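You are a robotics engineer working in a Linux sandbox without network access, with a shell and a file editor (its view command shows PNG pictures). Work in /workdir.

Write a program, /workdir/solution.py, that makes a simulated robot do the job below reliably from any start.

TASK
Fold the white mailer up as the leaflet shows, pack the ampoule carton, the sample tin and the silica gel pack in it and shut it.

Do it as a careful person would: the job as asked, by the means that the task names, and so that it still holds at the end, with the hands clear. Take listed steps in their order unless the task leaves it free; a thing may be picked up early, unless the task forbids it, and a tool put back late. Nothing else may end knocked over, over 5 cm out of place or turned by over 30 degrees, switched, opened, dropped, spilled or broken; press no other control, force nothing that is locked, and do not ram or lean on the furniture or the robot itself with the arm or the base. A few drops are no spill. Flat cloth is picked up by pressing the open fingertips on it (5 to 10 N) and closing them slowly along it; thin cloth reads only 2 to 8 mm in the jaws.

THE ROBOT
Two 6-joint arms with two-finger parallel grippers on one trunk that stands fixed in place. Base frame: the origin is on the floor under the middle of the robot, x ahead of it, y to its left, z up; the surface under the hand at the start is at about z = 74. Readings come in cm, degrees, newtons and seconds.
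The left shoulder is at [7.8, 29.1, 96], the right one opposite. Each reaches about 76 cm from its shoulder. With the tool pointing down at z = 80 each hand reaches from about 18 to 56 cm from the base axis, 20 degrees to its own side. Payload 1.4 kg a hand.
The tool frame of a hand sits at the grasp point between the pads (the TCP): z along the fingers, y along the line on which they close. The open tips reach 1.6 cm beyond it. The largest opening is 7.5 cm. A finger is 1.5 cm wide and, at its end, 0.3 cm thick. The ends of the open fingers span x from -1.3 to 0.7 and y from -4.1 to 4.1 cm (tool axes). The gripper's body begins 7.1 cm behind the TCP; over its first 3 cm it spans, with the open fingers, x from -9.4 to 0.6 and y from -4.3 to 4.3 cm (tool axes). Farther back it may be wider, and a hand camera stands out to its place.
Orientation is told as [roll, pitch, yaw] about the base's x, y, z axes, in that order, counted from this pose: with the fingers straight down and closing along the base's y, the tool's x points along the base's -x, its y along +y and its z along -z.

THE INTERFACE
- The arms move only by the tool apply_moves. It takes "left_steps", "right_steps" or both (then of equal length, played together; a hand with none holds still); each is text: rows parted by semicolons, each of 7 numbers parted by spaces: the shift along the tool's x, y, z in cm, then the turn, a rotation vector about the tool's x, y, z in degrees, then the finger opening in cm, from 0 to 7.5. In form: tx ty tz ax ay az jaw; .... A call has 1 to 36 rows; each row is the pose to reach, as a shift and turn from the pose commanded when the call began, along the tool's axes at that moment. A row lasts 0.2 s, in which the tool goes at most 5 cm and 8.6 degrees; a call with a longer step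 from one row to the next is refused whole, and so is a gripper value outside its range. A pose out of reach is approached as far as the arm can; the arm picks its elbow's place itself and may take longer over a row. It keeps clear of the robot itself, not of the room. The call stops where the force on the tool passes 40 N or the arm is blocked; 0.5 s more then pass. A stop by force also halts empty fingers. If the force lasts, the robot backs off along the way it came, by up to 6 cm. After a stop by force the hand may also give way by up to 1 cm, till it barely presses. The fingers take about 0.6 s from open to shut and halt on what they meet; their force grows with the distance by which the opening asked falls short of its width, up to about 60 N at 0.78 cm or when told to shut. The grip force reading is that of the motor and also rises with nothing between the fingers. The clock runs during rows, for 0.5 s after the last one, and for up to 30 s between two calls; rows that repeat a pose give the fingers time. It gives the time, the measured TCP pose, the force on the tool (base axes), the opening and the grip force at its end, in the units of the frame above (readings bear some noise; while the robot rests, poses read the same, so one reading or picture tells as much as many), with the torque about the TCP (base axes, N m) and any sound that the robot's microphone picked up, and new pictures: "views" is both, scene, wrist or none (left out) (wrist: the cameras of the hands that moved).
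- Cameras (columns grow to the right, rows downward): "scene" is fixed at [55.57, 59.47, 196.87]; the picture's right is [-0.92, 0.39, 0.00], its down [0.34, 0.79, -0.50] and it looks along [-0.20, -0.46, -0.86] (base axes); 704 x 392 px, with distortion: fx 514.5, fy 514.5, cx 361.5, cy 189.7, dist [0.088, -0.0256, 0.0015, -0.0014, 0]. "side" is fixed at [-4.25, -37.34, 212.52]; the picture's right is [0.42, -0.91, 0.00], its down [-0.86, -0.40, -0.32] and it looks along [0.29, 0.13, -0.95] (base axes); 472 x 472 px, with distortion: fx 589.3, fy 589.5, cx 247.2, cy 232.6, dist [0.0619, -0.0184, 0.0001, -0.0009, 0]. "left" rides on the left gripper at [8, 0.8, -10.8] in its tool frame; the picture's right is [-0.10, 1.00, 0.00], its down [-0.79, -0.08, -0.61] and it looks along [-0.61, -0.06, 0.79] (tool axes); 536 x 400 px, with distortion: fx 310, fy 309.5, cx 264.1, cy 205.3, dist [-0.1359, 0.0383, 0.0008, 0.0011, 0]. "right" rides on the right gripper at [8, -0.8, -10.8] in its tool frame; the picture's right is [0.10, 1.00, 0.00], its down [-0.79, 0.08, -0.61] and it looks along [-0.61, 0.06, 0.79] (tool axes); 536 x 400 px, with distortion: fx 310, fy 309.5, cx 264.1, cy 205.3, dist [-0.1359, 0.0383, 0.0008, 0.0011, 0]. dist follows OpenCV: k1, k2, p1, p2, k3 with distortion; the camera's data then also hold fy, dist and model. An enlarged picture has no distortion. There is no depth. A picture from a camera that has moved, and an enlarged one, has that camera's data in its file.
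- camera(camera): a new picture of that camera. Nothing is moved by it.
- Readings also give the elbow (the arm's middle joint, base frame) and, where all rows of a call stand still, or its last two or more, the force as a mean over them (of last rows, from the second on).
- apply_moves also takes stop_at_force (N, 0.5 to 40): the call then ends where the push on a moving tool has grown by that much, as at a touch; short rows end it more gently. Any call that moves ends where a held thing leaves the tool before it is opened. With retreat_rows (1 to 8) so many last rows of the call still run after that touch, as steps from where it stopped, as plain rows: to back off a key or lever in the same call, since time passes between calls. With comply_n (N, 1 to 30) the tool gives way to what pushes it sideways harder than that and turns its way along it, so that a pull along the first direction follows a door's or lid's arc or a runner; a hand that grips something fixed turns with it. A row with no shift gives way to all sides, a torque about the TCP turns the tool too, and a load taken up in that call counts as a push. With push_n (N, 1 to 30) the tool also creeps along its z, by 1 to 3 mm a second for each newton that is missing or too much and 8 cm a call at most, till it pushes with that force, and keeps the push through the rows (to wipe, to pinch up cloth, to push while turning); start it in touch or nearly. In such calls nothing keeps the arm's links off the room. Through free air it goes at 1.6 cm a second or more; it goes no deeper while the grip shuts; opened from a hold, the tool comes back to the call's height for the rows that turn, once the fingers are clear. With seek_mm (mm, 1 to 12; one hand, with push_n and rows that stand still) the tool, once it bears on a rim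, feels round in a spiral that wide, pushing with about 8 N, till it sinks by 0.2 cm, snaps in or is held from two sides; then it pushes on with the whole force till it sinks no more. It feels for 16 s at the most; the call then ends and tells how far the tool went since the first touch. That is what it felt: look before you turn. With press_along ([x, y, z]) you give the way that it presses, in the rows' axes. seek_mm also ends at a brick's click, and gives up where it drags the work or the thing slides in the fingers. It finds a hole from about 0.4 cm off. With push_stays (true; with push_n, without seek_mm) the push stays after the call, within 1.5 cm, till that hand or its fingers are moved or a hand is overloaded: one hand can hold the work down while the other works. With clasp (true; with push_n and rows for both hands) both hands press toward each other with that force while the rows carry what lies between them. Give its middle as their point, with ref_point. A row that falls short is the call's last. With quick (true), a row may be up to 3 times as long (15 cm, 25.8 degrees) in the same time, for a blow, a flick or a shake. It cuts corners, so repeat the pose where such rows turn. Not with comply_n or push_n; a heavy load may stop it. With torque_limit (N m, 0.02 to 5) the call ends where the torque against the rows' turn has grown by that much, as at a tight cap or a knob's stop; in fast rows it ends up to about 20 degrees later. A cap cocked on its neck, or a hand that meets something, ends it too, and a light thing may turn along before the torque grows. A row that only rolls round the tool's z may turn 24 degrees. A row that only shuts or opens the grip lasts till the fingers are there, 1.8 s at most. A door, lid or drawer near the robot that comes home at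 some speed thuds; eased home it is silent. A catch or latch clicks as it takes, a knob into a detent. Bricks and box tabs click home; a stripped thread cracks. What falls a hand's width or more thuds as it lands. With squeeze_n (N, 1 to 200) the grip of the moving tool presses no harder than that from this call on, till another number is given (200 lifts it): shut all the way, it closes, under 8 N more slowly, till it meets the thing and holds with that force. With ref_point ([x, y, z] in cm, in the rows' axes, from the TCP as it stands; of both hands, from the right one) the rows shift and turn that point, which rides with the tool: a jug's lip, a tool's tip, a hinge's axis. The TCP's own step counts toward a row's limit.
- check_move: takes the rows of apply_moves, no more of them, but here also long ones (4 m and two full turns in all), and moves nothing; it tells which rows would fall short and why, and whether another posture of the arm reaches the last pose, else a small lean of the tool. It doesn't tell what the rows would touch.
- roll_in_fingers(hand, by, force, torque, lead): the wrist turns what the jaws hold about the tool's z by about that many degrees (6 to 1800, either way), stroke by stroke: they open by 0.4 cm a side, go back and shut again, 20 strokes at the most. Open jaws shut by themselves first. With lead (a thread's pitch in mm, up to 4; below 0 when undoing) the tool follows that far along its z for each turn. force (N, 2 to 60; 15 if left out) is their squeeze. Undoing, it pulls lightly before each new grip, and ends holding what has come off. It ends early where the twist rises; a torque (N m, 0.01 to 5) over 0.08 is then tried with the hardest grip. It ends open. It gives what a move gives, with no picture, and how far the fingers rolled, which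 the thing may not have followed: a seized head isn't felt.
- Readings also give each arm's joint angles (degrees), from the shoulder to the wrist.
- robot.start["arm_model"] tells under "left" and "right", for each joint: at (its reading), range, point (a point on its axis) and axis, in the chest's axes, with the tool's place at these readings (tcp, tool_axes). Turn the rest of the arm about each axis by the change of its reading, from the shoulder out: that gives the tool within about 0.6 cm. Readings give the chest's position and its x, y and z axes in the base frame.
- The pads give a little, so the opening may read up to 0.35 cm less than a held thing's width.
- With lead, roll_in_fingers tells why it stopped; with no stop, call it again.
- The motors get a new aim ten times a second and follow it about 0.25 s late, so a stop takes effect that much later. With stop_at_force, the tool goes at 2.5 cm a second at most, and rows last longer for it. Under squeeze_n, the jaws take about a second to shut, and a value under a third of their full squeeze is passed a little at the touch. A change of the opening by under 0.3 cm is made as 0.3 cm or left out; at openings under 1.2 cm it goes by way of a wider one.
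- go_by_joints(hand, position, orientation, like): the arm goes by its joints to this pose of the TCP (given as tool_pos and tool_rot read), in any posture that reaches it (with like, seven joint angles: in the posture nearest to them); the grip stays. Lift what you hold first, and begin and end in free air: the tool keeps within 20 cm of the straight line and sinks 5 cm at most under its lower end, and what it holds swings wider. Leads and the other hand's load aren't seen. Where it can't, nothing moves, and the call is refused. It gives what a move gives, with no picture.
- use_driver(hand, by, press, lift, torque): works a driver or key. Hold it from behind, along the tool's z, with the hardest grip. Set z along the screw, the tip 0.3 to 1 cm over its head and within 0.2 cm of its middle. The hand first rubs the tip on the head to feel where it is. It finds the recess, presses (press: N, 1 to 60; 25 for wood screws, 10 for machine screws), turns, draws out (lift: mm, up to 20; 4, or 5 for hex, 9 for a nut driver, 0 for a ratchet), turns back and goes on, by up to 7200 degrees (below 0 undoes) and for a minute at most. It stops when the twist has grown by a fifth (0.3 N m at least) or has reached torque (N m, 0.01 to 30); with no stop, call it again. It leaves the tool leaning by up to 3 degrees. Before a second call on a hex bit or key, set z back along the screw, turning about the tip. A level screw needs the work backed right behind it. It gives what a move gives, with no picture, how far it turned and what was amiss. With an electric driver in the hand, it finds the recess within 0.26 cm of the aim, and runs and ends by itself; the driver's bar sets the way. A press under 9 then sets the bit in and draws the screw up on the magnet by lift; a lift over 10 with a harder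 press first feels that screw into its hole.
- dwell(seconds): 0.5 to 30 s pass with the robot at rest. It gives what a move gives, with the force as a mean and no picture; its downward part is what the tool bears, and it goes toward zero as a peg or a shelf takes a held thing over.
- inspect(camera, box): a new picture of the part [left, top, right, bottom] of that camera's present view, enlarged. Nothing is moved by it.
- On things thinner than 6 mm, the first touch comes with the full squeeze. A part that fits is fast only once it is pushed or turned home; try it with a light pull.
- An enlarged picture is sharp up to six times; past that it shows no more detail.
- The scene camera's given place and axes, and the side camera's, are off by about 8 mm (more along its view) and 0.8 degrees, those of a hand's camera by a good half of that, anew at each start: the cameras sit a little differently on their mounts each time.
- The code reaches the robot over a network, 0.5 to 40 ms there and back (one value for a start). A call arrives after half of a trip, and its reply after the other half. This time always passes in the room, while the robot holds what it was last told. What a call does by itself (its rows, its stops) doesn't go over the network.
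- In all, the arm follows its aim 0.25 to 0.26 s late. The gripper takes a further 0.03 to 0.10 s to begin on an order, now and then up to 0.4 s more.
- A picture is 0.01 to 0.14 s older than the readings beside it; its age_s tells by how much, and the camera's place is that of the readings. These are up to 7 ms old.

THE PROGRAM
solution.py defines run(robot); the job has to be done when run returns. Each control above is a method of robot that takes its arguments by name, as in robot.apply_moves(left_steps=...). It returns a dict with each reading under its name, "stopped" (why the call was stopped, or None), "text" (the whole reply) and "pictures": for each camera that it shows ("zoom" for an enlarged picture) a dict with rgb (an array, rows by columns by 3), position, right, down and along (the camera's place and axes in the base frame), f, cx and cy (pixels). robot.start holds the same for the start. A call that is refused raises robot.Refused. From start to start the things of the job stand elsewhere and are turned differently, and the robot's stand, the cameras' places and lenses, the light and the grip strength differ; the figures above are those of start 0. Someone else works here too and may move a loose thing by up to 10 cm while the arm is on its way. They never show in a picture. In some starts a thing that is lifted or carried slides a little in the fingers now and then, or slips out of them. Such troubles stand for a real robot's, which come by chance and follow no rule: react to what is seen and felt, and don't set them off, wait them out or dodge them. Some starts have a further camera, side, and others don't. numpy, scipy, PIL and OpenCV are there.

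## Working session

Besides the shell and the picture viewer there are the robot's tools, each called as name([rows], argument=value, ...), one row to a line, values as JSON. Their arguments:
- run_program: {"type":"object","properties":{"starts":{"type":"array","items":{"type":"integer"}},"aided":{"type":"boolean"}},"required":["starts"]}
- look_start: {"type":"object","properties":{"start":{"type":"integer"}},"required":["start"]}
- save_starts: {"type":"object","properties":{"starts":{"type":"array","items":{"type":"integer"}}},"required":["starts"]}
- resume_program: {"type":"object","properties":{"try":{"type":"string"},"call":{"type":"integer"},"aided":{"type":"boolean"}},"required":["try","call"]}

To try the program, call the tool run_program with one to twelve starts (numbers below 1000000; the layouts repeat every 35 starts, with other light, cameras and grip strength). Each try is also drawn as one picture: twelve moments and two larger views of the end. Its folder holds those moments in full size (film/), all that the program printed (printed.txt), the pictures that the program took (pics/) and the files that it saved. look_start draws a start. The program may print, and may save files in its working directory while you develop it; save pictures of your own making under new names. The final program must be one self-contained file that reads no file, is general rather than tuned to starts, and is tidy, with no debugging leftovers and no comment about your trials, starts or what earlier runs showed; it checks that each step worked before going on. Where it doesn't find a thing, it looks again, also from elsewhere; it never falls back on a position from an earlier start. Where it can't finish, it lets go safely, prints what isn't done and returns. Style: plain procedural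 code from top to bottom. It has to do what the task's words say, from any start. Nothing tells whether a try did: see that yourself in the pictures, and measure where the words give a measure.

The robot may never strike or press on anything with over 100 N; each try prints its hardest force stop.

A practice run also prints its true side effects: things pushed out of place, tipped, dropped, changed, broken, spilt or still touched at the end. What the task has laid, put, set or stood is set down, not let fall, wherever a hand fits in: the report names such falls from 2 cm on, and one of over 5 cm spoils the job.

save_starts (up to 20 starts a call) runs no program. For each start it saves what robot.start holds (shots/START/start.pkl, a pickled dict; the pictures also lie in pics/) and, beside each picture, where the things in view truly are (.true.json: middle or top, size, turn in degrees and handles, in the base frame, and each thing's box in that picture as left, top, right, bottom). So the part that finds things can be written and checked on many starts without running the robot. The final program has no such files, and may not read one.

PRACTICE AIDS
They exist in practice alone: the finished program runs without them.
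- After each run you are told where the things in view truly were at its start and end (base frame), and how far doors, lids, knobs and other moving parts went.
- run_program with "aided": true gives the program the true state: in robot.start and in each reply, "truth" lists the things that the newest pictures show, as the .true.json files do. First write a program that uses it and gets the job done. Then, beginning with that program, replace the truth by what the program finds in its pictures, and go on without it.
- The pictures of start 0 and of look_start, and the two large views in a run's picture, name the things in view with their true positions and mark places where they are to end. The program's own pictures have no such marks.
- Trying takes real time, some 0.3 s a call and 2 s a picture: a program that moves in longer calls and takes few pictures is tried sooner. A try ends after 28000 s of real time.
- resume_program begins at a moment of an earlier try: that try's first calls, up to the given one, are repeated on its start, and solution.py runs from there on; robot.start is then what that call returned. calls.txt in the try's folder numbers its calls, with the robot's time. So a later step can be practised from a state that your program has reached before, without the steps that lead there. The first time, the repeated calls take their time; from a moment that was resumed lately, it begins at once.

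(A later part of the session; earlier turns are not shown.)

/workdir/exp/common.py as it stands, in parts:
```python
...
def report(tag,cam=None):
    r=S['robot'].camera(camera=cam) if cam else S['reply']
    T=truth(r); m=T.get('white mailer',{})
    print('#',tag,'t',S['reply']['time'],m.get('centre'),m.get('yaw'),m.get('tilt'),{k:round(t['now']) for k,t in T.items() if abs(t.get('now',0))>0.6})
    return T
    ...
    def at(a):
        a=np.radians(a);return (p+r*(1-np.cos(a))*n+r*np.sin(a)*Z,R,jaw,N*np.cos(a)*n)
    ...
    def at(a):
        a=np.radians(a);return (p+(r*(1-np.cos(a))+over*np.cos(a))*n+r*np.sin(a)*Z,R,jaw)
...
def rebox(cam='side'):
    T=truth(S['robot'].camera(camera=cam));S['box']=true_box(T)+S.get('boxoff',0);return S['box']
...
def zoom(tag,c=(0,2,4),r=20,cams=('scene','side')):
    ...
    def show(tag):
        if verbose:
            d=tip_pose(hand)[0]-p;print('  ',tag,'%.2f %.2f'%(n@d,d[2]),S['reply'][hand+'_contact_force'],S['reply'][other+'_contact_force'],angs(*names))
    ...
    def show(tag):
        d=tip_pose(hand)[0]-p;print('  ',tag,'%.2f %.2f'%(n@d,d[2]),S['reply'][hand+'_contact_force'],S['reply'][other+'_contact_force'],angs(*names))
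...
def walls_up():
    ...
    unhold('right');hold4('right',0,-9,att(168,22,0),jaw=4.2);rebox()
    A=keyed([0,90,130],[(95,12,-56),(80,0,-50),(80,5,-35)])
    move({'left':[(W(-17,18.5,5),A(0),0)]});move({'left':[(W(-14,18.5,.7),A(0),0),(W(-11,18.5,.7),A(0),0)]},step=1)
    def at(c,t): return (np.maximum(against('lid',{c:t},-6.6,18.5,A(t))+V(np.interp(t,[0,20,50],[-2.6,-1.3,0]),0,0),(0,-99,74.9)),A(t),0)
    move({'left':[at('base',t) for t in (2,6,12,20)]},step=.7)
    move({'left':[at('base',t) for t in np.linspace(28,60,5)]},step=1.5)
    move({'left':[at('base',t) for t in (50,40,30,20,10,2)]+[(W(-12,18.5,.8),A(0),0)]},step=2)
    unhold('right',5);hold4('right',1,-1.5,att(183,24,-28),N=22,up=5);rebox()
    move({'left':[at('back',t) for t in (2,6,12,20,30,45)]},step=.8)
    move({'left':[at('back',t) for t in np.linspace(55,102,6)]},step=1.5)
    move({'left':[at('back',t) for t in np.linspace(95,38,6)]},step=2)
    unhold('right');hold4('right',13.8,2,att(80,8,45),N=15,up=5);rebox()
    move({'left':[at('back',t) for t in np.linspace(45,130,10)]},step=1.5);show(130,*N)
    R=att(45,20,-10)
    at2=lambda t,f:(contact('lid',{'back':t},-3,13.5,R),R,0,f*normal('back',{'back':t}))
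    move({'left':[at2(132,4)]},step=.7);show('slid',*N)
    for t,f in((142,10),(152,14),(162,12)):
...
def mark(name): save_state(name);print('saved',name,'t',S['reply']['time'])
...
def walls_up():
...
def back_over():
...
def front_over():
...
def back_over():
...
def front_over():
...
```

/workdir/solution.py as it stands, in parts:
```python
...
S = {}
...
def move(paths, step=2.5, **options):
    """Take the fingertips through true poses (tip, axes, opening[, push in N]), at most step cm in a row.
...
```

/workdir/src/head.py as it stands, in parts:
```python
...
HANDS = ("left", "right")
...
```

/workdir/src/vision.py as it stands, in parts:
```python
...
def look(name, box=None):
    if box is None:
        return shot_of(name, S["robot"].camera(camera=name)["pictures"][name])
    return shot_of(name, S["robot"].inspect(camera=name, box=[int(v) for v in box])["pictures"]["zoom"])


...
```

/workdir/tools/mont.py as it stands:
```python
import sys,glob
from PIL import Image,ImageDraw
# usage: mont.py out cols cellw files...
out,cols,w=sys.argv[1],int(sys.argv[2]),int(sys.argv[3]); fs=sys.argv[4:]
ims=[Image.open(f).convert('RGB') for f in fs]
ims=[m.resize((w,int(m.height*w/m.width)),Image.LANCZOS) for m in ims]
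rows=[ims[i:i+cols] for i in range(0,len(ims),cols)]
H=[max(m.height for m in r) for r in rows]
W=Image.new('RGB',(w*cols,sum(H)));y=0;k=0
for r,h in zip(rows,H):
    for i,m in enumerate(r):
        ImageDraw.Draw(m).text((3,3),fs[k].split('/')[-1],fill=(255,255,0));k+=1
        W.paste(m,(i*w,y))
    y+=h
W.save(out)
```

```bash
cd /workdir && cat src/head.py src/model.py src/arm.py
```

```text
"""Fold the white mailer, pack the carton, the tin and the gel pack in it and shut it.

Lengths are in cm and angles in degrees unless a name says otherwise."""
import cv2
import numpy as np
from scipy.ndimage import map_coordinates
from scipy.optimize import least_squares
from scipy.spatial.transform import Rotation

HANDS = ("left", "right")
S = {}


class Trouble(Exception):
    """A step did not work and cannot be made good."""


def turn(axis, degrees):
    """The rotation about a unit axis."""
    x, y, z = axis
    k = np.array([[0, -z, y], [z, 0, -x], [-y, x, 0.0]])
    a = np.radians(degrees)
    return np.eye(3) + np.sin(a) * k + (1 - np.cos(a)) * (k @ k)


def from_vector(degrees):
    size = np.linalg.norm(degrees)
    return turn(np.asarray(degrees) / size, size) if size > 1e-12 else np.eye(3)


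def to_vector(rot):
    return np.degrees(Rotation.from_matrix(rot).as_rotvec())


def unit(v):
    v = np.asarray(v, float)
    return v / np.linalg.norm(v, axis=-1, keepdims=True)


def wrap(degrees):
    return (degrees + 180) % 360 - 180


def cross(a, b):
    return a[..., [1, 2, 0]] * b[..., [2, 0, 1]] - a[..., [2, 0, 1]] * b[..., [1, 2, 0]]


X, Y, Z = np.eye(3)
# ---------------------------------------------------------------- the mailer's shape
TABLE = 74.0
CARD = 0.25


def mirrored(outline):
    return [(-x, y) for x, y in outline]


def flipped(outline):
    return [(x, -y) for x, y in outline]


def make_panels():
    """Name -> (parent, point on the crease, crease direction, outline), all as on the flat blank.

    x runs to the mailer's right and y toward its lid. A positive angle folds a panel up."""
    ear = [(9.0, 6.15), (14.2, 6.25), (14.55, 6.65), (14.55, 10.6), (12.05, 12.0), (9.0, 12.25)]
    wall = [(9.32, -6.05), (15.83, -6.05), (15.83, 6.05), (9.32, 6.05)]
    top = [(15.83, -5.7), (16.5, -5.7), (16.5, 5.7), (15.83, 5.7)]
    inner = [(16.5, -5.68), (22.92, -5.37), (22.92, 5.37), (16.5, 5.68)]
    wing = [(8.21, 12.65), (9.8, 13.1), (11.2, 14.1), (12.6, 15.7), (13.88, 17.7), (13.88, 21.45), (8.21, 23.4)]
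    tuck = [(7.83, 23.84), (7.83, 27.8), (7.25, 29.1), (5.9, 29.7)]
    notch = [(1.0, -12.42), (0.7, -11.7), (0.0, -11.42), (-0.7, -11.7), (-1.0, -12.42)]
    panels = {
        "base": (None, (0, -5.9), (1, 0), [(-9.32, -5.9), (9.32, -5.9), (9.32, 5.9), (-9.32, 5.9)]),
        "front": ("base", (0, -5.9), (-1, 0), [(-9.0, -12.42), (-9.0, -5.9), (9.0, -5.9), (9.0, -12.42)] + notch),
        "back": ("base", (0, 5.9), (1, 0), [(-9.0, 5.9), (9.0, 5.9), (9.0, 12.4), (-9.0, 12.4)]),
        "lid": ("back", (0, 12.4), (1, 0), [(-8.21, 12.4), (8.21, 12.4), (8.21, 23.84), (-8.21, 23.84)]),
        "tuck": ("lid", (0, 23.84), (1, 0), tuck + mirrored(tuck)[::-1]),
    }
    for name, s in (("R", 1), ("L", -1)):
        side = list if s > 0 else mirrored
        panels["front ear " + name] = ("front", (9.0 * s, 0), (0, -s), side(flipped(ear)))
        panels["back ear " + name] = ("back", (9.0 * s, 0), (0, -s), side(ear))
        panels["wall " + name] = ("base", (9.32 * s, 0), (0, -s), side(wall))
        panels["top " + name] = ("wall " + name, (15.83 * s, 0), (0, -s), side(top))
        panels["inner " + name] = ("top " + name, (16.5 * s, 0), (0, -s), side(inner))
        panels["wing " + name] = ("lid", (8.21 * s, 0), (0, -s), side(wing))
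    return panels


PANELS = make_panels()


def panel_frames(angles):
    """Name -> (rotation, shift) that take a panel from the flat blank to its place when the creases have these angles."""
    frames = {}
    for name, (parent, point, direction, _) in PANELS.items():
        rot, shift = frames.get(parent, (np.eye(3), np.zeros(3)))
        bend, point = turn((*direction, 0), angles.get(name, 0)), np.array([*point, CARD / 2])
        frames[name] = (rot @ bend, shift + rot @ (point - bend @ point))
    return frames


def on_panel(name, angles, x, y, off=0.0):
    """Where a point of a panel is in the mailer's frame; off leads from the card's middle to its inner face."""
    rot, shift = panel_frames(angles)[name]
    return rot @ (x, y, CARD / 2 + off) + shift
# ---------------------------------------------------------------- the arms
JOINTS = [0, 1, 3, 4, 5, 6]
DOWN = np.diag([-1.0, 1.0, -1.0])
TIP = np.array([-0.12, 0.0, 1.6])
STIFFNESS = np.array([260, 330, 320, 22, 17, 10.0])  # of the joints, N m per radian
# What is unknown about an arm: joint zeros, sag, base shift, base tilt, camera shift, camera tilt.
ERROR_MEAN = np.r_[np.zeros(6), 0, 0.03, 0.04, 0.55, 0.15, 0, np.zeros(12)]
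ERROR_SPREAD = np.r_[0.4, 0.4, 0.4, 2.5, 2.5, 2.5, 0.001, 0.05, 0.08, 0.15, 0.2, 0.001,
                     1.2, 1.2, 0.8, 0.3, 0.4, 0.1, 0.45, 0.45, 0.45, 0.45, 0.45, 0.45]


def from_rpy(rpy):
    return turn(Z, rpy[2]) @ turn(Y, rpy[1]) @ turn(X, rpy[0]) @ DOWN


def to_rpy(rot):
    return Rotation.from_matrix(rot @ DOWN).as_euler("xyz", degrees=True)


def set_up(robot):
    start = robot.start
    chest, axes = np.array(start["chest position"]), np.array(start["chest axes"]).T
    S.update(robot=robot, reply=start, arm={}, error={}, aim={}, jaw={}, meant={})
    for hand in HANDS:
        m = start["arm_model"][hand]
        S["arm"][hand] = dict(
            at=np.array(m["at"])[JOINTS], limits=np.array(m["range"])[JOINTS],
            points=np.array(m["point"])[JOINTS] @ axes.T + chest, axes=unit(np.array(m["axis"])[JOINTS] @ axes.T),
            tcp=axes @ m["tcp"] + chest, rot=Rotation.from_matrix(axes @ np.array(m["tool_axes"]).T).as_matrix())
        S["error"][hand] = ERROR_MEAN.copy()
        S["aim"][hand] = read_pose(hand)
        S["jaw"][hand] = start[hand + "_width"]


def read_pose(hand):
    return np.array(S["reply"][hand + "_tool_pos"]), from_rpy(S["reply"][hand + "_tool_rot"])


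def read_joints(hand):
    return np.array(S["reply"][hand + "_joint angles"])[JOINTS]


def chain(hand, q):
    """The TCP's place and axes, and each joint's place and axis, as the motors would read them."""
    arm = S["arm"][hand]
    rot, shift, points, axes = np.eye(3), np.zeros(3), [], []
    for point, axis, angle in zip(arm["points"], arm["axes"], q - arm["at"]):
        points.append(rot @ point + shift)
        axes.append(rot @ axis)
        rot = rot @ turn(axis, angle)
        shift = points[-1] - rot @ point
    return rot @ arm["tcp"] + shift, rot @ arm["rot"], np.array(points), np.array(axes)


def weight_torques(hand, q):
    p, rot, points, axes = chain(hand, q)
    middles = [(points[1] + points[2]) / 2, (points[2] + points[3]) / 2, points[4], p + rot @ (-4.4, 0, -10)]
    torques = np.zeros(6)
    for middle, mass, last in zip(middles, (1.3, 1.0, 0.7, 0.8), (2, 3, 4, 6)):
        torques[:last] += (axes[:last] * cross(middle - points[:last], -0.098 * mass * Z)).sum(1)
    return torques


def true_chain(hand, q, error=None, torques=None):
    """Like chain, but where the arm truly is."""
    error = S["error"][hand] if error is None else error
    torques = weight_torques(hand, q) if torques is None else torques
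    p, rot, points, axes = chain(hand, q + error[:6] + error[6:12] * torques)
    foot, tilt = S["arm"][hand]["points"][0], from_vector(error[15:18])
    shift = foot + error[12:15] - tilt @ foot
    return tilt @ p + shift, tilt @ rot, points @ tilt.T + shift, axes @ tilt.T


def solve(hand, tip, rot, q, rounds=30):
    """The joint readings that truly bring the fingertips to a pose, and by how much they miss it.

    Near the end of the reach the attitude gives way before the place does."""
    low, high = (S["arm"][hand]["limits"] + (2, -2)).T
    low[2] = 12
    for weight in (20, 4):
        for _ in range(rounds):
            p, now, points, axes = true_chain(hand, q)
            p = p + now @ TIP
            miss = np.r_[tip - p, np.radians(weight * to_vector(rot @ now.T))]
            if np.linalg.norm(miss) < 0.01:
                return q, 0.0
            jac = np.vstack([cross(axes, p - points).T, weight * axes.T])
            for _ in range(2):
                step = np.degrees(np.linalg.solve(jac.T @ jac + (0.5 + miss @ miss) * np.eye(6), jac.T @ miss))
                jac[:, ((q <= low) & (step < 0)) | ((q >= high) & (step > 0))] = 0
            q = np.clip(q + step * min(1, 25 / max(np.abs(step).max(), 1e-9)), low, high)
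    return q, np.linalg.norm(miss)


def tip_pose(hand):
    """Where the middle between the fingertips truly is, and the tool's axes."""
    q = read_joints(hand)
    p, rot = true_chain(hand, q)[:2]
    p = p + read_pose(hand)[0] - chain(hand, q)[0]
    return p + rot @ TIP, rot


def aimed_pose(hand):
    """The true pose that the arm was last told to take, and the joint readings that go with it."""
    p, rot = S["aim"][hand]
    q = read_joints(hand)
    for _ in range(4):
        now, now_rot, points, axes = chain(hand, q)
        jac = np.vstack([cross(axes, now - points).T, 20 * axes.T])
        miss = np.r_[p - now, np.radians(20 * to_vector(rot @ now_rot.T))]
        q = q + np.degrees(np.linalg.solve(jac.T @ jac + 0.5 * np.eye(6), jac.T @ miss))
    p, rot = true_chain(hand, q)[:2]
    return p + rot @ TIP, rot, q


def send(rows, **options):
    """Play rows of (TCP place, axes, opening) as the motors read them, for one hand or both."""
    count = len(next(iter(rows.values())))
    for hand in rows:
        S["meant"].pop(hand, None)
    for first in range(0, count, 36):
        steps = {}
        for hand, poses in rows.items():
            p0, rot0 = S["aim"][hand]
            steps[hand + "_steps"] = ";".join(
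                " ".join("%.3f" % v for v in (*(rot0.T @ (p - p0)), *to_vector(rot0.T @ rot), np.clip(jaw, 0, 7.5)))
                for p, rot, jaw in poses[first:first + 36])
        S["reply"] = S["robot"].apply_moves(**steps, **options)
        short = [hand for hand in rows if hand + " hand out of reach" in S["reply"]["text"]]
        for hand, poses in rows.items():
            p, rot, S["jaw"][hand] = poses[first:first + 36][-1]
            S["aim"][hand] = read_pose(hand) if S["reply"]["stopped"] or hand in short else (p, rot)
        if S["reply"]["stopped"] or short:
            print("!!", S["reply"]["stopped"], [l for l in S["reply"]["text"].split("\n") if "out of reach" in l])
            if S.get("strict") and "stop_at_force" not in options:
                raise Trouble("stopped")
            return False
    return True


def move(paths, step=2.5, **options):
    """Take the fingertips through true poses (tip, axes, opening[, push in N]), at most step cm in a row.

    paths holds one list of poses for each hand that moves; the lists are played together.
    A push is made by aiming the soft joints beyond the pose."""
    paths = {hand: [(np.asarray(pose[0], float), *pose[1:], np.zeros(3))[:4] for pose in path] for hand, path in paths.items()}
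    last = {hand: meant_pose(hand) for hand in paths}
    joints = {hand: aimed_pose(hand)[2] for hand in paths}
    rows = {hand: [] for hand in paths}
    for i in range(max(map(len, paths.values()))):
        goals = {hand: path[min(i, len(path) - 1)] for hand, path in paths.items()}
        turns = {hand: to_vector(goals[hand][1] @ last[hand][1].T) for hand in paths}
        count = max(max(np.linalg.norm(goals[hand][0] - last[hand][0]) / step,
                        np.linalg.norm(goals[hand][3] - last[hand][3]) / 5,
                        np.linalg.norm(turns[hand]) / min(7.0, 3 + 2.5 * step), 1) for hand in paths)
        count = int(np.ceil(count - 1e-6))
        for hand in paths:
            (p0, rot0, jaw0, push0), (p1, _, jaw1, push1) = last[hand], goals[hand]
            for t in np.arange(1, count + 1) / count:
                tip = p0 + t * (p1 - p0)
                q, miss = solve(hand, tip, from_vector(t * turns[hand]) @ rot0, joints[hand])
                if miss > 1.0:
                    raise Trouble("the %s hand cannot reach %s" % (hand, np.round(p1, 1)))
                joints[hand] = q
                points, axes = chain(hand, q)[2:]
                give = np.degrees(cross(axes, (tip - points) / 100) @ (push0 + t * (push1 - push0)) / STIFFNESS)
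                rows[hand].append((*chain(hand, q + give)[:2], jaw0 + t * (jaw1 - jaw0)))
        last = goals
    done = send(rows, **options)
    if done:
        S["meant"].update(last)
    return done


def meant_pose(hand):
    """The last pose of the last path, or else the pose that the arm aims at."""
    return S["meant"].get(hand) or (*aimed_pose(hand)[:2], S["jaw"][hand], np.zeros(3))


def swing(hand, tip, rot, jaw=None, **options):
    """Go through free air by turning all joints evenly."""
    q0 = aimed_pose(hand)[2]
    for roll in (q0[5], 90, -90):
        q1, miss = solve(hand, np.asarray(tip, float), rot, np.r_[q0[:5], roll])
        if miss < 0.05:
            break
    if miss > 1.0:
        raise Trouble("the %s hand cannot reach %s" % (hand, np.round(tip, 1)))
    jaw = S["jaw"][hand] if jaw is None else jaw
    for count in range(2, 200):
        poses = [S["aim"][hand]] + [chain(hand, q0 + t * (q1 - q0))[:2] for t in np.arange(1, count + 1) / count]
        if all(np.linalg.norm(b[0] - a[0]) < 4.5 and np.linalg.norm(to_vector(b[1] @ a[1].T)) < 8
               for a, b in zip(poses, poses[1:])):
            break
    return send({hand: [(p, r, jaw) for p, r in poses[1:]]}, **options)
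```

```bash
cd /workdir && cat src/vision.py src/calib.py build.py exp/h5.py exp/h6.py; ls tools; ls runs | tail -5
```

```text
# ---------------------------------------------------------------- pictures
def camera_axes(picture):
    return np.column_stack([picture["right"], picture["down"], picture["along"]])


def shot_of(name, picture):
    """A picture together with what is needed to work out later where its camera truly was."""
    shot = dict(name=name, rgb=picture["rgb"], f=np.array([picture["f"], picture.get("fy", picture["f"])]),
                middle=np.array([picture["cx"], picture["cy"]]), dist=np.array(picture.get("dist", np.zeros(5))),
                given=(np.array(picture["position"]), Rotation.from_matrix(camera_axes(picture)).as_matrix()))
    if name in HANDS:
        shot.update(q=read_joints(name), jaw=S["reply"][name + "_width"])
        shot["torques"] = weight_torques(name, shot["q"])
        p, rot = chain(name, shot["q"])[:2]
        shot["mount"] = (rot.T @ (shot["given"][0] - p), rot.T @ shot["given"][1])
    shot["pose"] = camera_pose(shot)
    return shot


def camera_pose(shot, error=None):
    name = shot["name"]
    if name in HANDS:
        error = S["error"][name] if error is None else error
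        p, rot = true_chain(name, shot["q"], error, shot["torques"])[:2]
        return p + rot @ (shot["mount"][0] + error[18:21]), rot @ from_vector(error[21:24]) @ shot["mount"][1]
    error = S["error"].get(name, np.zeros(6)) if error is None else error
    return shot["given"][0] + error[:3], from_vector(error[3:]) @ shot["given"][1]


def look(name, box=None):
    if box is None:
        return shot_of(name, S["robot"].camera(camera=name)["pictures"][name])
    return shot_of(name, S["robot"].inspect(camera=name, box=[int(v) for v in box])["pictures"]["zoom"])


def project(shot, points, pose=None):
    """Pixels of points, and whether they are in the picture."""
    p, rot = shot["pose"] if pose is None else pose
    local = (points - p) @ rot
    xy = local[..., :2] / np.maximum(local[..., 2:], 1e-3)
    x, y = xy[..., 0], xy[..., 1]
    r = np.minimum(x * x + y * y, 3.0)
    k1, k2, p1, p2, k3 = shot["dist"]
    gain = 1 + r * (k1 + r * (k2 + r * k3))
    pixels = np.stack([x * gain + 2 * p1 * x * y + p2 * (r + 2 * x * x),
                       y * gain + 2 * p2 * x * y + p1 * (r + 2 * y * y)], -1) * shot["f"] + shot["middle"]
    height, width = shot["rgb"].shape[:2]
    inside = ((r < 2.0) & (local[..., 2] > 1) & (pixels[..., 0] > 2) & (pixels[..., 0] < width - 3)
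              & (pixels[..., 1] > 2) & (pixels[..., 1] < height - 3))
    return pixels, inside


def nudged(pose, change):
    return pose[0] + change[:3], from_vector(change[3:6]) @ pose[1]


def sample(image, pixels):
    return map_coordinates(image, [pixels[..., 1], pixels[..., 0]], order=1, mode="nearest")


def fingertips_in(shot):
    """Pixels of the two open fingertips in a hand's own picture, or None where they don't stand out."""
    grey = cv2.GaussianBlur(shot["rgb"].max(2).astype(np.float32), (0, 0), 0.7)
    found = []
    for side in (-1, 1):
        corner = np.array([0.52, side * (shot["jaw"] / 2 + 0.17), 1.6])
        u, v = project(shot, corner, shot["mount"])[0].astype(int)
        patch = cv2.resize(grey[v - 35:v + 50, u - 40:u + 40], None, fx=4, fy=4, interpolation=cv2.INTER_LINEAR)
        dark, light = np.percentile(patch, 4), np.percentile(patch, 55)
        _, labels, stats, _ = cv2.connectedComponentsWithStats((patch < (dark + light) / 2).astype(np.uint8))
        low = np.bincount(labels[-1], minlength=2)[1:]
        if light < 1.8 * dark + 15 or low.max() == 0:
            return None
        rows, columns = np.nonzero(labels == 1 + low.argmax())
        top = rows.min()
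        if top < 4 or (rows == top + 24).sum() > 70:
            return None
        found.append([u - 40 + (columns[rows <= top + 10].mean() - 1.5) / 4, v - 35 + (top - 1.0) / 4])
    return np.array(found)
# ---------------------------------------------------------------- the flat blank as a calibration target
def on_blank(x, y):
    return any(cv2.pointPolygonTest(np.array(panel[3], np.float32), (float(x), float(y)), False) >= 0
               for panel in PANELS.values())


def make_outline():
    """Points on the flat blank's rim and slots, with the direction that leads off the card."""
    points, outward = [], []
    for panel in PANELS.values():
        corners = np.array(panel[3])
        for a, b in zip(corners, np.roll(corners, -1, 0)):
            count = max(1, int(np.linalg.norm(b - a) / 0.5))
            normal = unit([b[1] - a[1], a[0] - b[0]])
            for p in a + np.outer((np.arange(count) + 0.5) / count, b - a):
                by_tab = abs(p[0]) > 22.8 and 1.9 < abs(p[1]) < 4.4
                for n in (normal, -normal):
                    if not (by_tab or on_blank(*(p + 0.1 * n)) or on_blank(*(p + 0.8 * n))):
                        points.append([*p, CARD])
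                        outward.append([*n, 0])
    for sx in (1, -1):
        for sy in (1, -1):
            for y in (2.3, 2.8, 3.4, 4.0):
                points += [[8.75 * sx + 0.24 * e, sy * y, CARD] for e in (1, -1)]
                outward += [[-e, 0, 0] for e in (1, -1)]
            points += [[8.75 * sx, sy * y, CARD] for y in (1.9, 4.4)]
            outward += [[0, sy * e, 0] for e in (1, -1)]
    return np.array(points), np.array(outward, float)


OUTLINE, OUTWARD = make_outline()


def box_frame(place=None):
    """Origin and axes of the mailer that lies at place = (x, y, heading)."""
    x, y, heading = S["box"] if place is None else place
    return np.array([x, y, TABLE]), turn(Z, heading)


def sight_blank(shot, radii):
    """Fit the camera's pose to the flat blank's outline. Adds the pose in the blank's frame to the shot."""
    image = cv2.GaussianBlur(shot["rgb"].astype(np.float32), (0, 0), 0.7)
    origin, axes = box_frame()
    start = (axes.T @ (shot["pose"][0] - origin), axes.T @ shot["pose"][1])
    bright = np.percentile(image[..., 0], 80)
    change = np.zeros(6)
    for radius in radii:
        pose = nudged(start, change)
        pixels, inside = project(shot, OUTLINE, pose)
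        along = unit(project(shot, OUTLINE + 0.01 * cross(OUTWARD, Z), pose)[0] - pixels + 1e-9)
        normal = project(shot, OUTLINE + 0.01 * OUTWARD, pose)[0] - pixels + 1e-9
        normal = unit(normal - along * (normal * along).sum(1, keepdims=True) + 1e-12)
        offsets = np.arange(-radius - 2, radius + 2.1, 0.5)
        lines = pixels[:, None] + offsets[None, :, None] * normal[:, None]
        blue, red = sample(image[..., 2], lines), sample(image[..., 0], lines)
        drop = (blue[:, 2:-6] - blue[:, 6:-2]) * (red[:, 8:] > 0.45 * bright) * (blue[:, :-8] > 0.68 * red[:, :-8])
        offsets = offsets[4:-4]
        best = np.clip((drop * (1 - 0.5 * (offsets / radius) ** 2)).argmax(1), 1, len(offsets) - 2)
        a, b, c = (drop[np.arange(len(best)), best + k] for k in (-1, 0, 1))
        found = offsets[best] + 0.5 * np.clip(0.5 * (a - c) / np.minimum(a - 2 * b + c, -1e-6), -1, 1)
        use = inside & (b > 0.08 * bright)
        if use.sum() < 40:
            return False
        jac = np.column_stack([((project(shot, OUTLINE, nudged(start, change + 1e-3 * e))[0] - pixels) * normal).sum(1)
                               for e in np.eye(6)])[use] / 1e-3
        prior = np.diag(1 / np.array([1, 1, 1, 3.5, 3.5, 3.5]) ** 2) * (radius / 6) ** 2 * (9 if radius > 10 else 1)
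        step = np.zeros(6)
        for _ in range(6):
            weight = 1 / (1 + ((found[use] - jac @ step) / (radius / 6)) ** 2)
            step = np.linalg.solve(jac.T @ (jac * weight[:, None]) + prior, jac.T @ (weight * found[use]) - prior @ change)
        change = change + step
    good = np.abs(found[use] - jac @ step) < 1
    if good.sum() < 50 or good.mean() < 0.7:
        return False
    spread = np.linalg.inv(jac[good].T @ jac[good] / 1.5 ** 2 + 1e-6 * np.eye(6))
    spread += np.diag(np.array([0.05, 0.05, 0.04, 0.1, 0.1, 0.1]) ** 2)
    shot.update(sighted=nudged(start, change), weight=np.linalg.cholesky(np.linalg.inv(spread)).T, lay=len(S["lays"]) - 1)
    return True


def calibrate():
    """Find the arms' and cameras' errors and the places where the blank lay from all sightings of it."""
    shots = S["sightings"]
    names = [*HANDS, "scene"]
    mean = np.r_[ERROR_MEAN, ERROR_MEAN, np.zeros(6)]
    spread = np.r_[ERROR_SPREAD, ERROR_SPREAD, 0.8, 0.8, 1.0, 0.7, 0.7, 0.7]
    parts = dict(zip(names, (slice(0, 24), slice(24, 48), slice(48, 54))))

    def shot_misfit(shot, values):
        error = values[parts[shot["name"]]]
        origin, axes = box_frame(values[54 + 3 * shot["lay"]:57 + 3 * shot["lay"]])
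        p, rot = camera_pose(shot, error)
        off = np.r_[axes.T @ (p - origin) - shot["sighted"][0], to_vector(axes.T @ rot @ shot["sighted"][1].T)]
        misfit = shot["weight"] @ off
        if shot.get("tips") is not None:
            mount = (shot["mount"][0] + error[18:21], from_vector(error[21:24]) @ shot["mount"][1])
            corners = np.array([[0.52, side * (shot["jaw"] / 2 + 0.17), 1.6] for side in (-1, 1)])
            misfit = np.r_[misfit, (project(shot, corners, mount)[0] - shot["tips"]).ravel() / 1.5]
        return misfit

    values = np.r_[S["error"]["left"], S["error"]["right"], S["error"].get("scene", np.zeros(6)), np.ravel(S["lays"])]
    prior = np.diag(np.r_[1 / spread ** 2, np.full(len(values) - 54, 1e-4)])
    centre = np.r_[mean, values[54:]]
    for count in range(6):
        normal, gradient = prior.copy(), prior @ (values - centre)
        for shot in shots:
            misfit = shot_misfit(shot, values)
            used = [*range(54)[parts[shot["name"]]], *range(54 + 3 * shot["lay"], 57 + 3 * shot["lay"])]
            jac = np.zeros((len(misfit), len(values)))
            for i in used:
                jac[:, i] = (shot_misfit(shot, values + 1e-4 * (np.arange(len(values)) == i)) - misfit) / 1e-4
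            shot["misfit"] = np.sqrt(np.mean(misfit ** 2))
            weight = 1 / (1 + (shot["misfit"] / 2.5) ** 2) if count > 1 else 1
            normal += weight * jac.T @ jac
            gradient += weight * jac.T @ misfit
        values = values - np.linalg.solve(normal, gradient)
    S["error"] = {name: values[parts[name]] for name in names}
    S["lays"] = list(values[54:].reshape(-1, 3))
    S["box"] = S["lays"][-1].copy()
import sys,pickle,base64
# build.py exp/file.py [state.pkl]   or   build.py final
parts=open('src/ORDER').read().split()
txt='\n\n'.join(open(f'src/{p}.py').read() for p in parts)
if sys.argv[1]=='final': txt+='\n\n'+open('src/main.py').read()
else:
    txt+='\n\n'+open('exp/common.py').read()
    if len(sys.argv)>2:
        txt+='\nSTATE=%r\ndef restore(robot):\n    import base64\n    S.update(pickle.loads(base64.b64decode(STATE)));S.update(robot=robot,reply=robot.start);S.setdefault("meant",{})\n'%base64.b64encode(open(sys.argv[2],'rb').read())
    txt+='\n\n'+open(sys.argv[1]).read()
open('solution.py','w').write(txt)
compile(txt,'solution.py','exec')
@guarded
def run():
    back_over();front_over();mark('s3');zoom('a',(0,0,3),18)
@guarded
def run():
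    for h in HANDS:resync(h)
    report('a','side')
    p,R=tip_pose('left');move({'left':[(p+V(-10,0,3),R,0)]});report('b','side')
    p,R=tip_pose('right');move({'right':[(p+V(4,0,4),R,0),(p+V(8,-6,12),R,0)]});report('c','side');S['robot'].dwell(seconds=10);report('d','side');rebox()
    zoom('a',(0,0,6),18);mark('s3')
calfit.py
calmodel.py
cam.py
env.py
geo.py
kin.py
mont.py
plan.py
shape.py
summ.py
052_start5
053_start5
054_start5
055_start5
056_start5
```

View /workdir/start0/pics/000_scene.png

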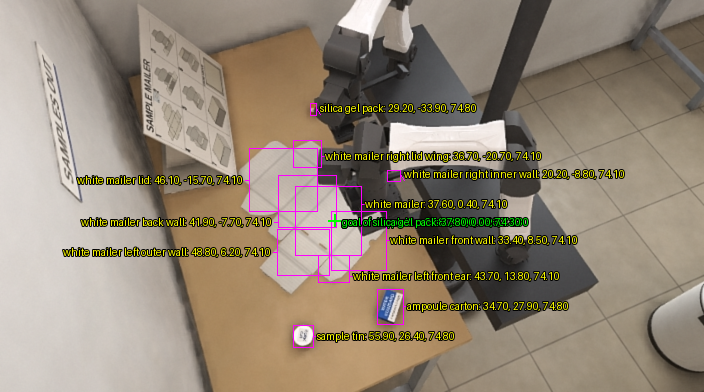

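```bash
cd /workdir && python3 - <<'E'
s=open('exp/common.py').read()
old=s[s.rindex("    move({'left':[at('back',t) for t in (2,6,12,20,30,45)]},step=.8)"):s.index("    back_over();front_over()\n")]
s=s.replace(old,"    move({'left':[at('back',t) for t in (2,6,12)]},step=.8);mark('s2')\n")
open('exp/common.py','w').write(s)
E
cat > exp/h5.py <<'E'
@guarded
def run():
    S['boxoff']=np.array([.24,-.55,.19]);rebox();walls_up();mark('s3');zoom('a',(0,0,3),18)
E
python3 build.py exp/h5.py runs/024_start5/s1.pkl && grep -n "def walls_up" solution.py
```

```text
801:def walls_up():
947:def walls_up():
```

resume_program(try="runs/024_start5", call=56, aided=true)

```text
start 5: the program ran to its end; ended at 204 s after 74 calls; force stops 0; side effects: sp box is still touched; picture: runs/057_start5/film.png
truly, at the start (base frame, cm): white mailer middle [35.9, -1.4, 74.1], turned -77.0 degrees; ampoule carton middle [27.2, 26.9, 74.8], turned 8.0 degrees; white mailer inside top [36.3, -1.3, 74.3], turned -77.0 degrees; sample tin middle [35.2, 38.1, 74.8], turned -43.0 degrees; silica gel pack middle [27.6, -31.3, 74.8], turned 17.0 degrees; white mailer left inner wall middle [31.5, 17.9, 74.1], turned to 0.0 degrees (shut 90.0, open 0.0); white mailer left wall top middle [32.3, 14.4, 74.1], turned to 0.0 degrees (shut 90.0, open 0.0); white mailer front wall middle [27.0, -3.4, 74.1], turned to 0.0 degrees (shut 90.0, open 0.0); white mailer left back ear middle [42.1, 12.0, 74.1], turned to 0.0 degrees (shut 90.0, open 0.0); white mailer right front ear middle [29.7, -14.7, 74.1], turned to -0.0 degrees (shut 90.0, open 0.0); white mailer left outer wall middle [33.1, 10.9, 74.1], turned to -0.0 degrees (shut 90.0, open 0.0); white mailer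 left front ear middle [24.5, 8.0, 74.1], turned to -0.0 degrees (shut 90.0, open 0.0); white mailer right outer wall middle [38.7, -13.6, 74.1], turned to -0.0 degrees (shut 90.0, open 0.0); white mailer left lid wing middle [51.3, 13.0, 74.1], turned to 0.0 degrees (shut 90.0, open 0.0); white mailer right wall top middle [39.5, -17.1, 74.1], turned to 0.0 degrees (shut 90.0, open 0.0); white mailer back wall middle [44.8, 0.7, 74.1], turned to -0.0 degrees (shut 90.0, open 0.0)
truly, at the end (base frame, cm): white mailer middle [40.4, -0.4, 74.1], turned -100.0 degrees; ampoule carton middle [27.2, 26.9, 74.8], turned 8.0 degrees; white mailer inside top [40.8, -0.4, 74.3], turned -100.0 degrees; sample tin middle [35.2, 38.1, 74.8], turned -43.0 degrees; silica gel pack middle [27.6, -31.3, 74.8], turned 17.0 degrees; white mailer right outer wall middle [38.3, -12.8, 74.2], turned to 0.0 degrees (shut 90.0, open 0.0); white mailer back wall middle [46.5, -1.4, 77.4], turned to 84.4 degrees (shut 90.0, open 0.0); white mailer right back ear middle [46.4, -12.5, 77.1], turned to -42.2 degrees (shut 90.0, open 0.0); white mailer right wall top middle [37.7, -16.3, 74.2], turned to 0.0 degrees (shut 90.0, open 0.0); white mailer right front ear middle [29.8, -10.3, 75.4], turned to 0.1 degrees (shut 90.0, open 0.0); white mailer front wall middle [31.7, 1.1, 75.4], turned to 23.3 degrees (shut 90.0, open 0.0); white mailer right lid wing middle [48.6, -12.6, 85.1], turned to 0.1 degrees (shut 90.0, open 0.0); white mailer lid middle [50.4, -2.1, 85.1], turned to -33.1 degrees (shut 90.0, open 0.0); white mailer right inner wall middle [37.1, -19.8, 74.2], turned to -0.0 degrees (shut 90.0, open 0.0); white mailer left front ear middle [33.7, 12.6, 75.4], turned to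 0.0 degrees (shut 90.0, open 0.0); white mailer left back ear middle [50.1, 9.1, 77.1], turned to -42.1 degrees (shut 90.0, open 0.0)
truly, parts that move: white mailer left inner wall turns from 90 (shut) to 0 (open) degrees: 0 at the start, 0 to 0 on the way, -0 at the end; white mailer left wall top turns from 90 (shut) to 0 (open) degrees: 0 at the start, 0 to 0.1 on the way, 0 at the end; white mailer front wall turns from 90 (shut) to 0 (open) degrees: 0 at the start, 0 to 51.9 on the way, 23.3 at the end; white mailer left back ear turns from 90 (shut) to 0 (open) degrees: 0 at the start, -78.9 to 0.1 on the way, -42.1 at the end; white mailer right front ear turns from 90 (shut) to 0 (open) degrees: -0 at the start, -0 to 0.1 on the way, 0.1 at the end; white mailer left outer wall turns from 90 (shut) to 0 (open) degrees: -0 at the start, -0 to 0.7 on the way, 0.1 at the end; white mailer left front ear turns from 90 (shut) to 0 (open) degrees: -0 at the start, -0 to -0 on the way, 0 at the end; white mailer right outer wall turns from 90 (shut) to 0 (open) degrees: -0 at the start, -0 to 0.9 on the way, 0 at the end
   down -0.34 0.02 [-3.6, 0.8, 4.7] [-2.5, -2.7, 22.1] [None, -0.0, 0.0] [38.5, 0.0, 74.2] -86.0 0
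   first 1.37 2.48 [-0.9, 8.0, 1.1] [-2.1, -5.2, 22.4] [None, -0.0, 0.0] [38.5, 0.0, 74.2] -86.0 0
# set t 101.4 [38.5, 0.0, 74.2] -86.0 0 {'left lid wing': 7}
   45 1.43 2.45 [0.7, 3.9, -1.2] [-2.6, -3.9, 22.8] [None, -0.0, 0.0] [38.5, 0.0, 74.2] -86.0 0
   70 3.51 3.95 [-3.9, 2.5, 0.7] [-2.9, -2.4, 23.1] [None, -0.0, 0.0] [38.5, 0.0, 74.2] -86.0 0
# free t 108.8 [38.5, 0.0, 74.2] -86.0 0 {'left lid wing': 28}
saved s2 t 143.4
   114 l [-7.5  3.  11.3] [-6  6  1] r [ 1.  -1.7  0.1] [ 2 -2 21] 17 114 0 -5 0 | 39.3 -0.7 -93.0 
   slid l [-4.1  3.5  5.6] [2 5 7] r [ 1.  -1.7  0.1] [ 2 -1 19] 17 125 -16 -4 0 | 39.3 -0.7 -93.0 
   135 l [-4.1  2.1  4.4] [-1  3  8] r [ 1.  -1.7  0.1] [ 1 -1 19] 17 140 -35 - -9 | 39.3 -0.7 -93.0 
   145 l [-4.2  1.4  3.4] [ 1  6 15] r [ 1.  -1.7  0.1] [ 3  0 18] 17 149 -46 - -34 | 39.3 -0.7 -93.0 
   151 l [-4.3  1.   2.5] [ 1  6 14] r [ 1.  -1.7  0.1] [ 2 -3 18] 17 158 -60 - -67 | 39.2 -0.7 -93.0 
   156 l [-4.4  0.6  2.1] [ 0  7 18] r [ 1.  -1.7  0.1] [ 2 -3 19] 17 161 -63 - -76 | 39.2 -0.7 -93.0 
   160 l [-4.4  0.6  1.9] [ 1 10 25] r [ 1.  -1.7  0.1] [ 0 -2 19] 17 162 -65 - -79 | 39.2 -0.7 -93.0 
   162 l [-4.5  0.5  1.7] [ 2  9 27] r [ 1.  -1.7  0.1] [ 2 -3 18] 17 162 -65 - -79 | 39.2 -0.7 -93.0 
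# back free t 173.6 [39.2, -0.7, 74.1] -93.0 0 {'back wall': 151, 'front wall': 17, 'lid': -49, 'right back ear': -53, 'left lid wing': 29, 'left back ear': -53}
   135 l [-5.  -1.5  4.6] [ 0 -2  1] r [5.3 2.  0.3] [ 1  1 18] 23 84 0 | 40.4 -0.4 -100.0 
   145 l [-5.9 -1.2  3.1] [0 1 1] r [5.3 2.  0.3] [ 1  0 18] 23 84 0 | 40.4 -0.4 -100.0 
   153 l [-6.4 -1.3  1.9] [-1 -2  1] r [5.3 2.  0.3] [ 1  0 18] 23 84 0 | 40.4 -0.4 -100.0 
   160 l [-6.7 -1.2  1.1] [ 0 -2  0] r [5.3 2.  0.3] [ 1  0 18] 23 84 0 | 40.4 -0.4 -100.0 
   162 l [-6.8 -0.8  0.9] [ 0 -2  1] r [5.3 2.  0.3] [ 0  0 19] 23 84 0 | 40.4 -0.4 -100.0 
# front free t 203.9 [40.4, -0.4, 74.1] -100.0 0 {'back wall': 84, 'right back ear': -42, 'front wall': 23, 'lid': -33, 'left back ear': -42}
saved s3 t 203.9
```

View /workdir/runs/057_start5/film.png

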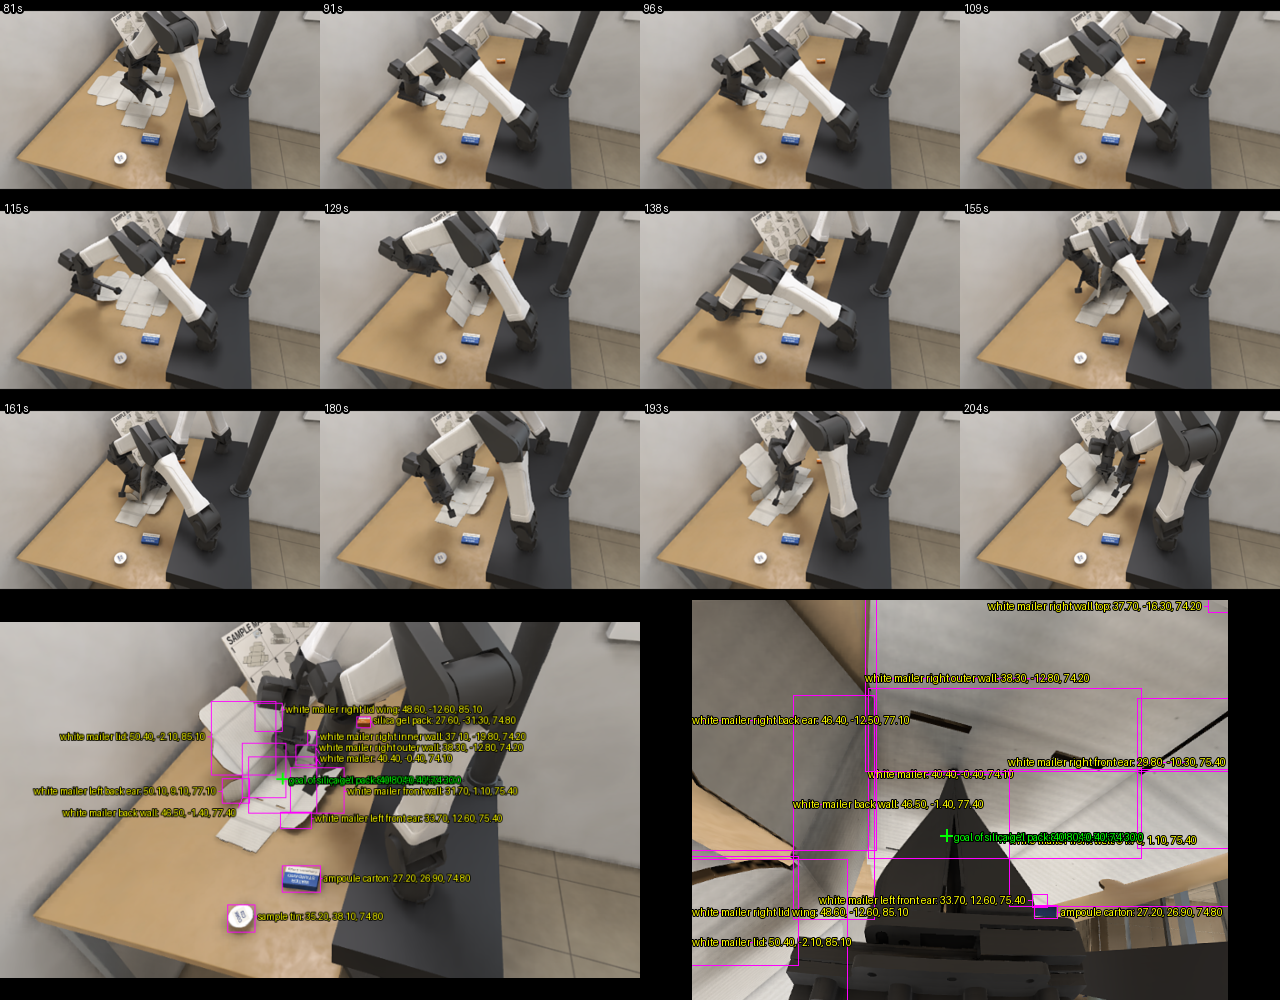

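```bash
cd /workdir && ls runs/057_start5 && python3 tools/mont.py tmp/m.png 1 1000 runs/057_start5/z_b.png runs/057_start5/z_a.png; tail -32 runs/057_start5/calls.txt | cut -c1-110
```

```text
calls.txt
film
film.png
pics
printed.txt
s2.pkl
s3.pkl
solution.py
z_a.png
z_b.png
99 157.9 s apply_moves
100 159.0 s apply_moves
101 160.2 s apply_moves
102 161.2 s apply_moves
103 161.2 s camera
104 161.2 s inspect
105 161.3 s camera
106 161.3 s inspect
107 163.8 s apply_moves
108 167.2 s apply_moves
109 170.2 s apply_moves
110 173.6 s apply_moves
111 173.7 s camera
112 175.6 s apply_moves
113 177.2 s apply_moves
114 178.7 s apply_moves
115 179.6 s apply_moves
116 180.5 s apply_moves
117 180.6 s camera
118 183.3 s apply_moves
119 184.5 s apply_moves
120 188.5 s apply_moves
121 192.7 s apply_moves
122 194.3 s apply_moves
123 195.6 s apply_moves
124 197.0 s apply_moves
125 197.9 s apply_moves
126 202.3 s apply_moves
127 203.9 s apply_moves
128 203.9 s camera
129 204.0 s inspect
130 204.0 s inspect
```

View /workdir/tmp/m.png

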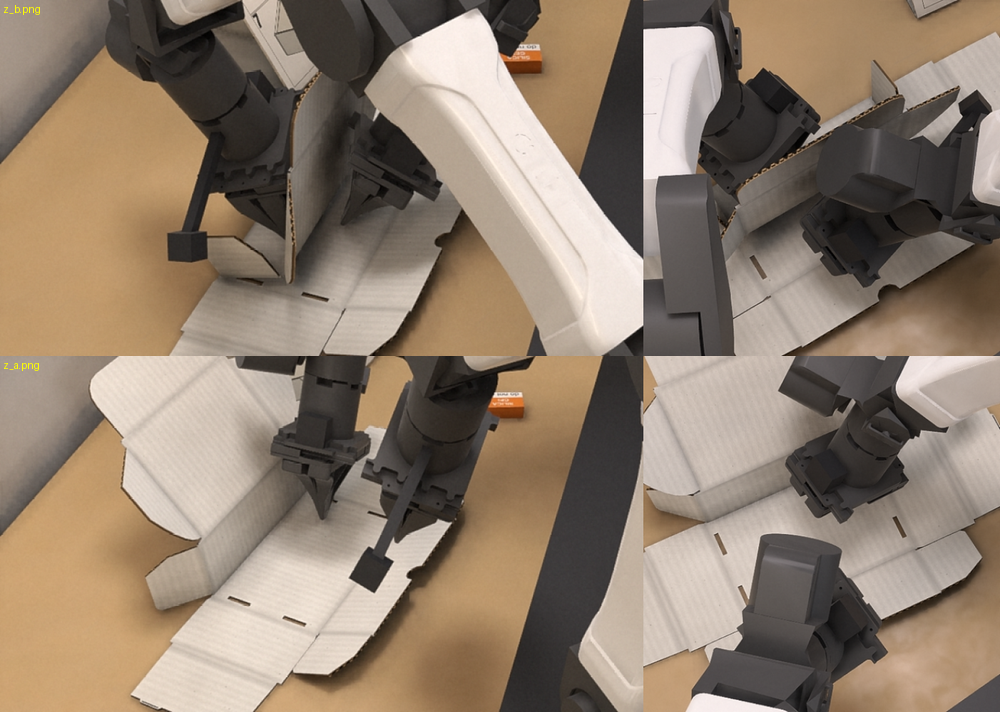

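```bash
cd /workdir && cat > exp/h6.py <<'E'
@guarded
def run():
    zoom('a',(2,0,9),13)
    for h in HANDS: cv2.imwrite('w_%s.png'%h,look(h)['rgb'][...,::-1])
    show('now')
    S['robot'].dwell(seconds=3);report('later','side')
E
python3 build.py exp/h6.py runs/057_start5/s2.pkl
```

```text
(no output)
```

resume_program(try="runs/057_start5", call=110, aided=true)

```text
start 5: the program ran to its end; ended at 178 s after 8 calls; force stops 0; side effects: sp box is still touched; sp box flap is still touched; picture: runs/058_start5/film.png
truly, at the start (base frame, cm): white mailer middle [35.9, -1.4, 74.1], turned -77.0 degrees; ampoule carton middle [27.2, 26.9, 74.8], turned 8.0 degrees; white mailer inside top [36.3, -1.3, 74.3], turned -77.0 degrees; sample tin middle [35.2, 38.1, 74.8], turned -43.0 degrees; silica gel pack middle [27.6, -31.3, 74.8], turned 17.0 degrees; white mailer left inner wall middle [31.5, 17.9, 74.1], turned to 0.0 degrees (shut 90.0, open 0.0); white mailer left wall top middle [32.3, 14.4, 74.1], turned to 0.0 degrees (shut 90.0, open 0.0); white mailer front wall middle [27.0, -3.4, 74.1], turned to 0.0 degrees (shut 90.0, open 0.0); white mailer left back ear middle [42.1, 12.0, 74.1], turned to 0.0 degrees (shut 90.0, open 0.0); white mailer right front ear middle [29.7, -14.7, 74.1], turned to -0.0 degrees (shut 90.0, open 0.0); white mailer left outer wall middle [33.1, 10.9, 74.1], turned to -0.0 degrees (shut 90.0, open 0.0); white mailer left front ear middle [24.5, 8.0, 74.1], turned to -0.0 degrees (shut 90.0, open 0.0); white mailer right outer wall middle [38.7, -13.6, 74.1], turned to -0.0 degrees (shut 90.0, open 0.0); white mailer left lid wing middle [51.3, 13.0, 74.1], turned to 0.0 degrees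 (shut 90.0, open 0.0); white mailer right wall top middle [39.5, -17.1, 74.1], turned to 0.0 degrees (shut 90.0, open 0.0); white mailer back wall middle [44.8, 0.7, 74.1], turned to -0.0 degrees (shut 90.0, open 0.0)
truly, at the end (base frame, cm): white mailer middle [39.3, -0.7, 74.1], turned -93.0 degrees; ampoule carton middle [27.2, 26.9, 74.8], turned 8.0 degrees; white mailer inside top [39.7, -0.7, 74.3], turned -93.0 degrees; sample tin middle [35.2, 38.1, 74.8], turned -43.0 degrees; silica gel pack middle [27.6, -31.3, 74.8], turned 17.0 degrees; white mailer back wall middle [42.3, -0.9, 75.7], turned to 151.1 degrees (shut 90.0, open 0.0); white mailer front wall middle [30.3, -0.2, 75.1], turned to 17.0 degrees (shut 90.0, open 0.0); white mailer lid middle [38.3, -0.6, 82.9], turned to -49.2 degrees (shut 90.0, open 0.0); white mailer right back ear middle [42.8, -11.5, 77.5], turned to -52.7 degrees (shut 90.0, open 0.0); white mailer right outer wall middle [38.5, -13.3, 74.1], turned to 0.0 degrees (shut 90.0, open 0.0); white mailer right lid wing middle [37.6, -11.2, 83.0], turned to 0.1 degrees (shut 90.0, open 0.0); white mailer right front ear middle [29.7, -11.8, 75.1], turned to 0.1 degrees (shut 90.0, open 0.0); white mailer left lid wing middle [37.7, 9.7, 82.7], turned to 28.7 degrees (shut 90.0, open 0.0); white mailer left back ear middle [44.1, 9.6, 77.5], turned to -52.7 degrees (shut 90.0, open 0.0); white mailer left inner wall middle [40.4, 19.0, 74.2], turned to -0.0 degrees (shut 90.0, open 0.0); white mailer left outer wall middle [40.0, 11.9, 74.2], turned to 0.0 degrees (shut 90.0, open 0.0)
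truly, parts that move: white mailer left inner wall turns from 90 (shut) to 0 (open) degrees: 0 at the start, 0 to 0 on the way, -0 at the end; white mailer left wall top turns from 90 (shut) to 0 (open) degrees: 0 at the start, 0 to 0.1 on the way, 0 at the end; white mailer front wall turns from 90 (shut) to 0 (open) degrees: 0 at the start, 0 to 51.9 on the way, 17 at the end; white mailer left back ear turns from 90 (shut) to 0 (open) degrees: 0 at the start, -78.9 to 0.1 on the way, -52.7 at the end; white mailer right front ear turns from 90 (shut) to 0 (open) degrees: -0 at the start, -0 to 0.1 on the way, 0.1 at the end; white mailer left outer wall turns from 90 (shut) to 0 (open) degrees: -0 at the start, -0 to 0.7 on the way, 0 at the end; white mailer left front ear turns from 90 (shut) to 0 (open) degrees: -0 at the start, -0 to -0 on the way, 0 at the end; white mailer right outer wall turns from 90 (shut) to 0 (open) degrees: -0 at the start, -0 to 0.9 on the way, 0 at the end
   now l [-22.   -0.1  12. ] [1 3 0] r [ 1.  -1.7  0.1] [ 3 -2 15] | 39.2 -0.7 -93.0 
# later t 173.6 [39.3, -0.7, 74.1] -93.0 0 {'back wall': 151, 'front wall': 17, 'lid': -49, 'right back ear': -53, 'left lid wing': 29, 'left back ear': -53}
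```

```bash
cd /workdir && python3 tools/mont.py tmp/m.png 2 700 runs/058_start5/z_a.png runs/058_start5/w_right.png runs/058_start5/w_left.png
```

```text
(no output)
```

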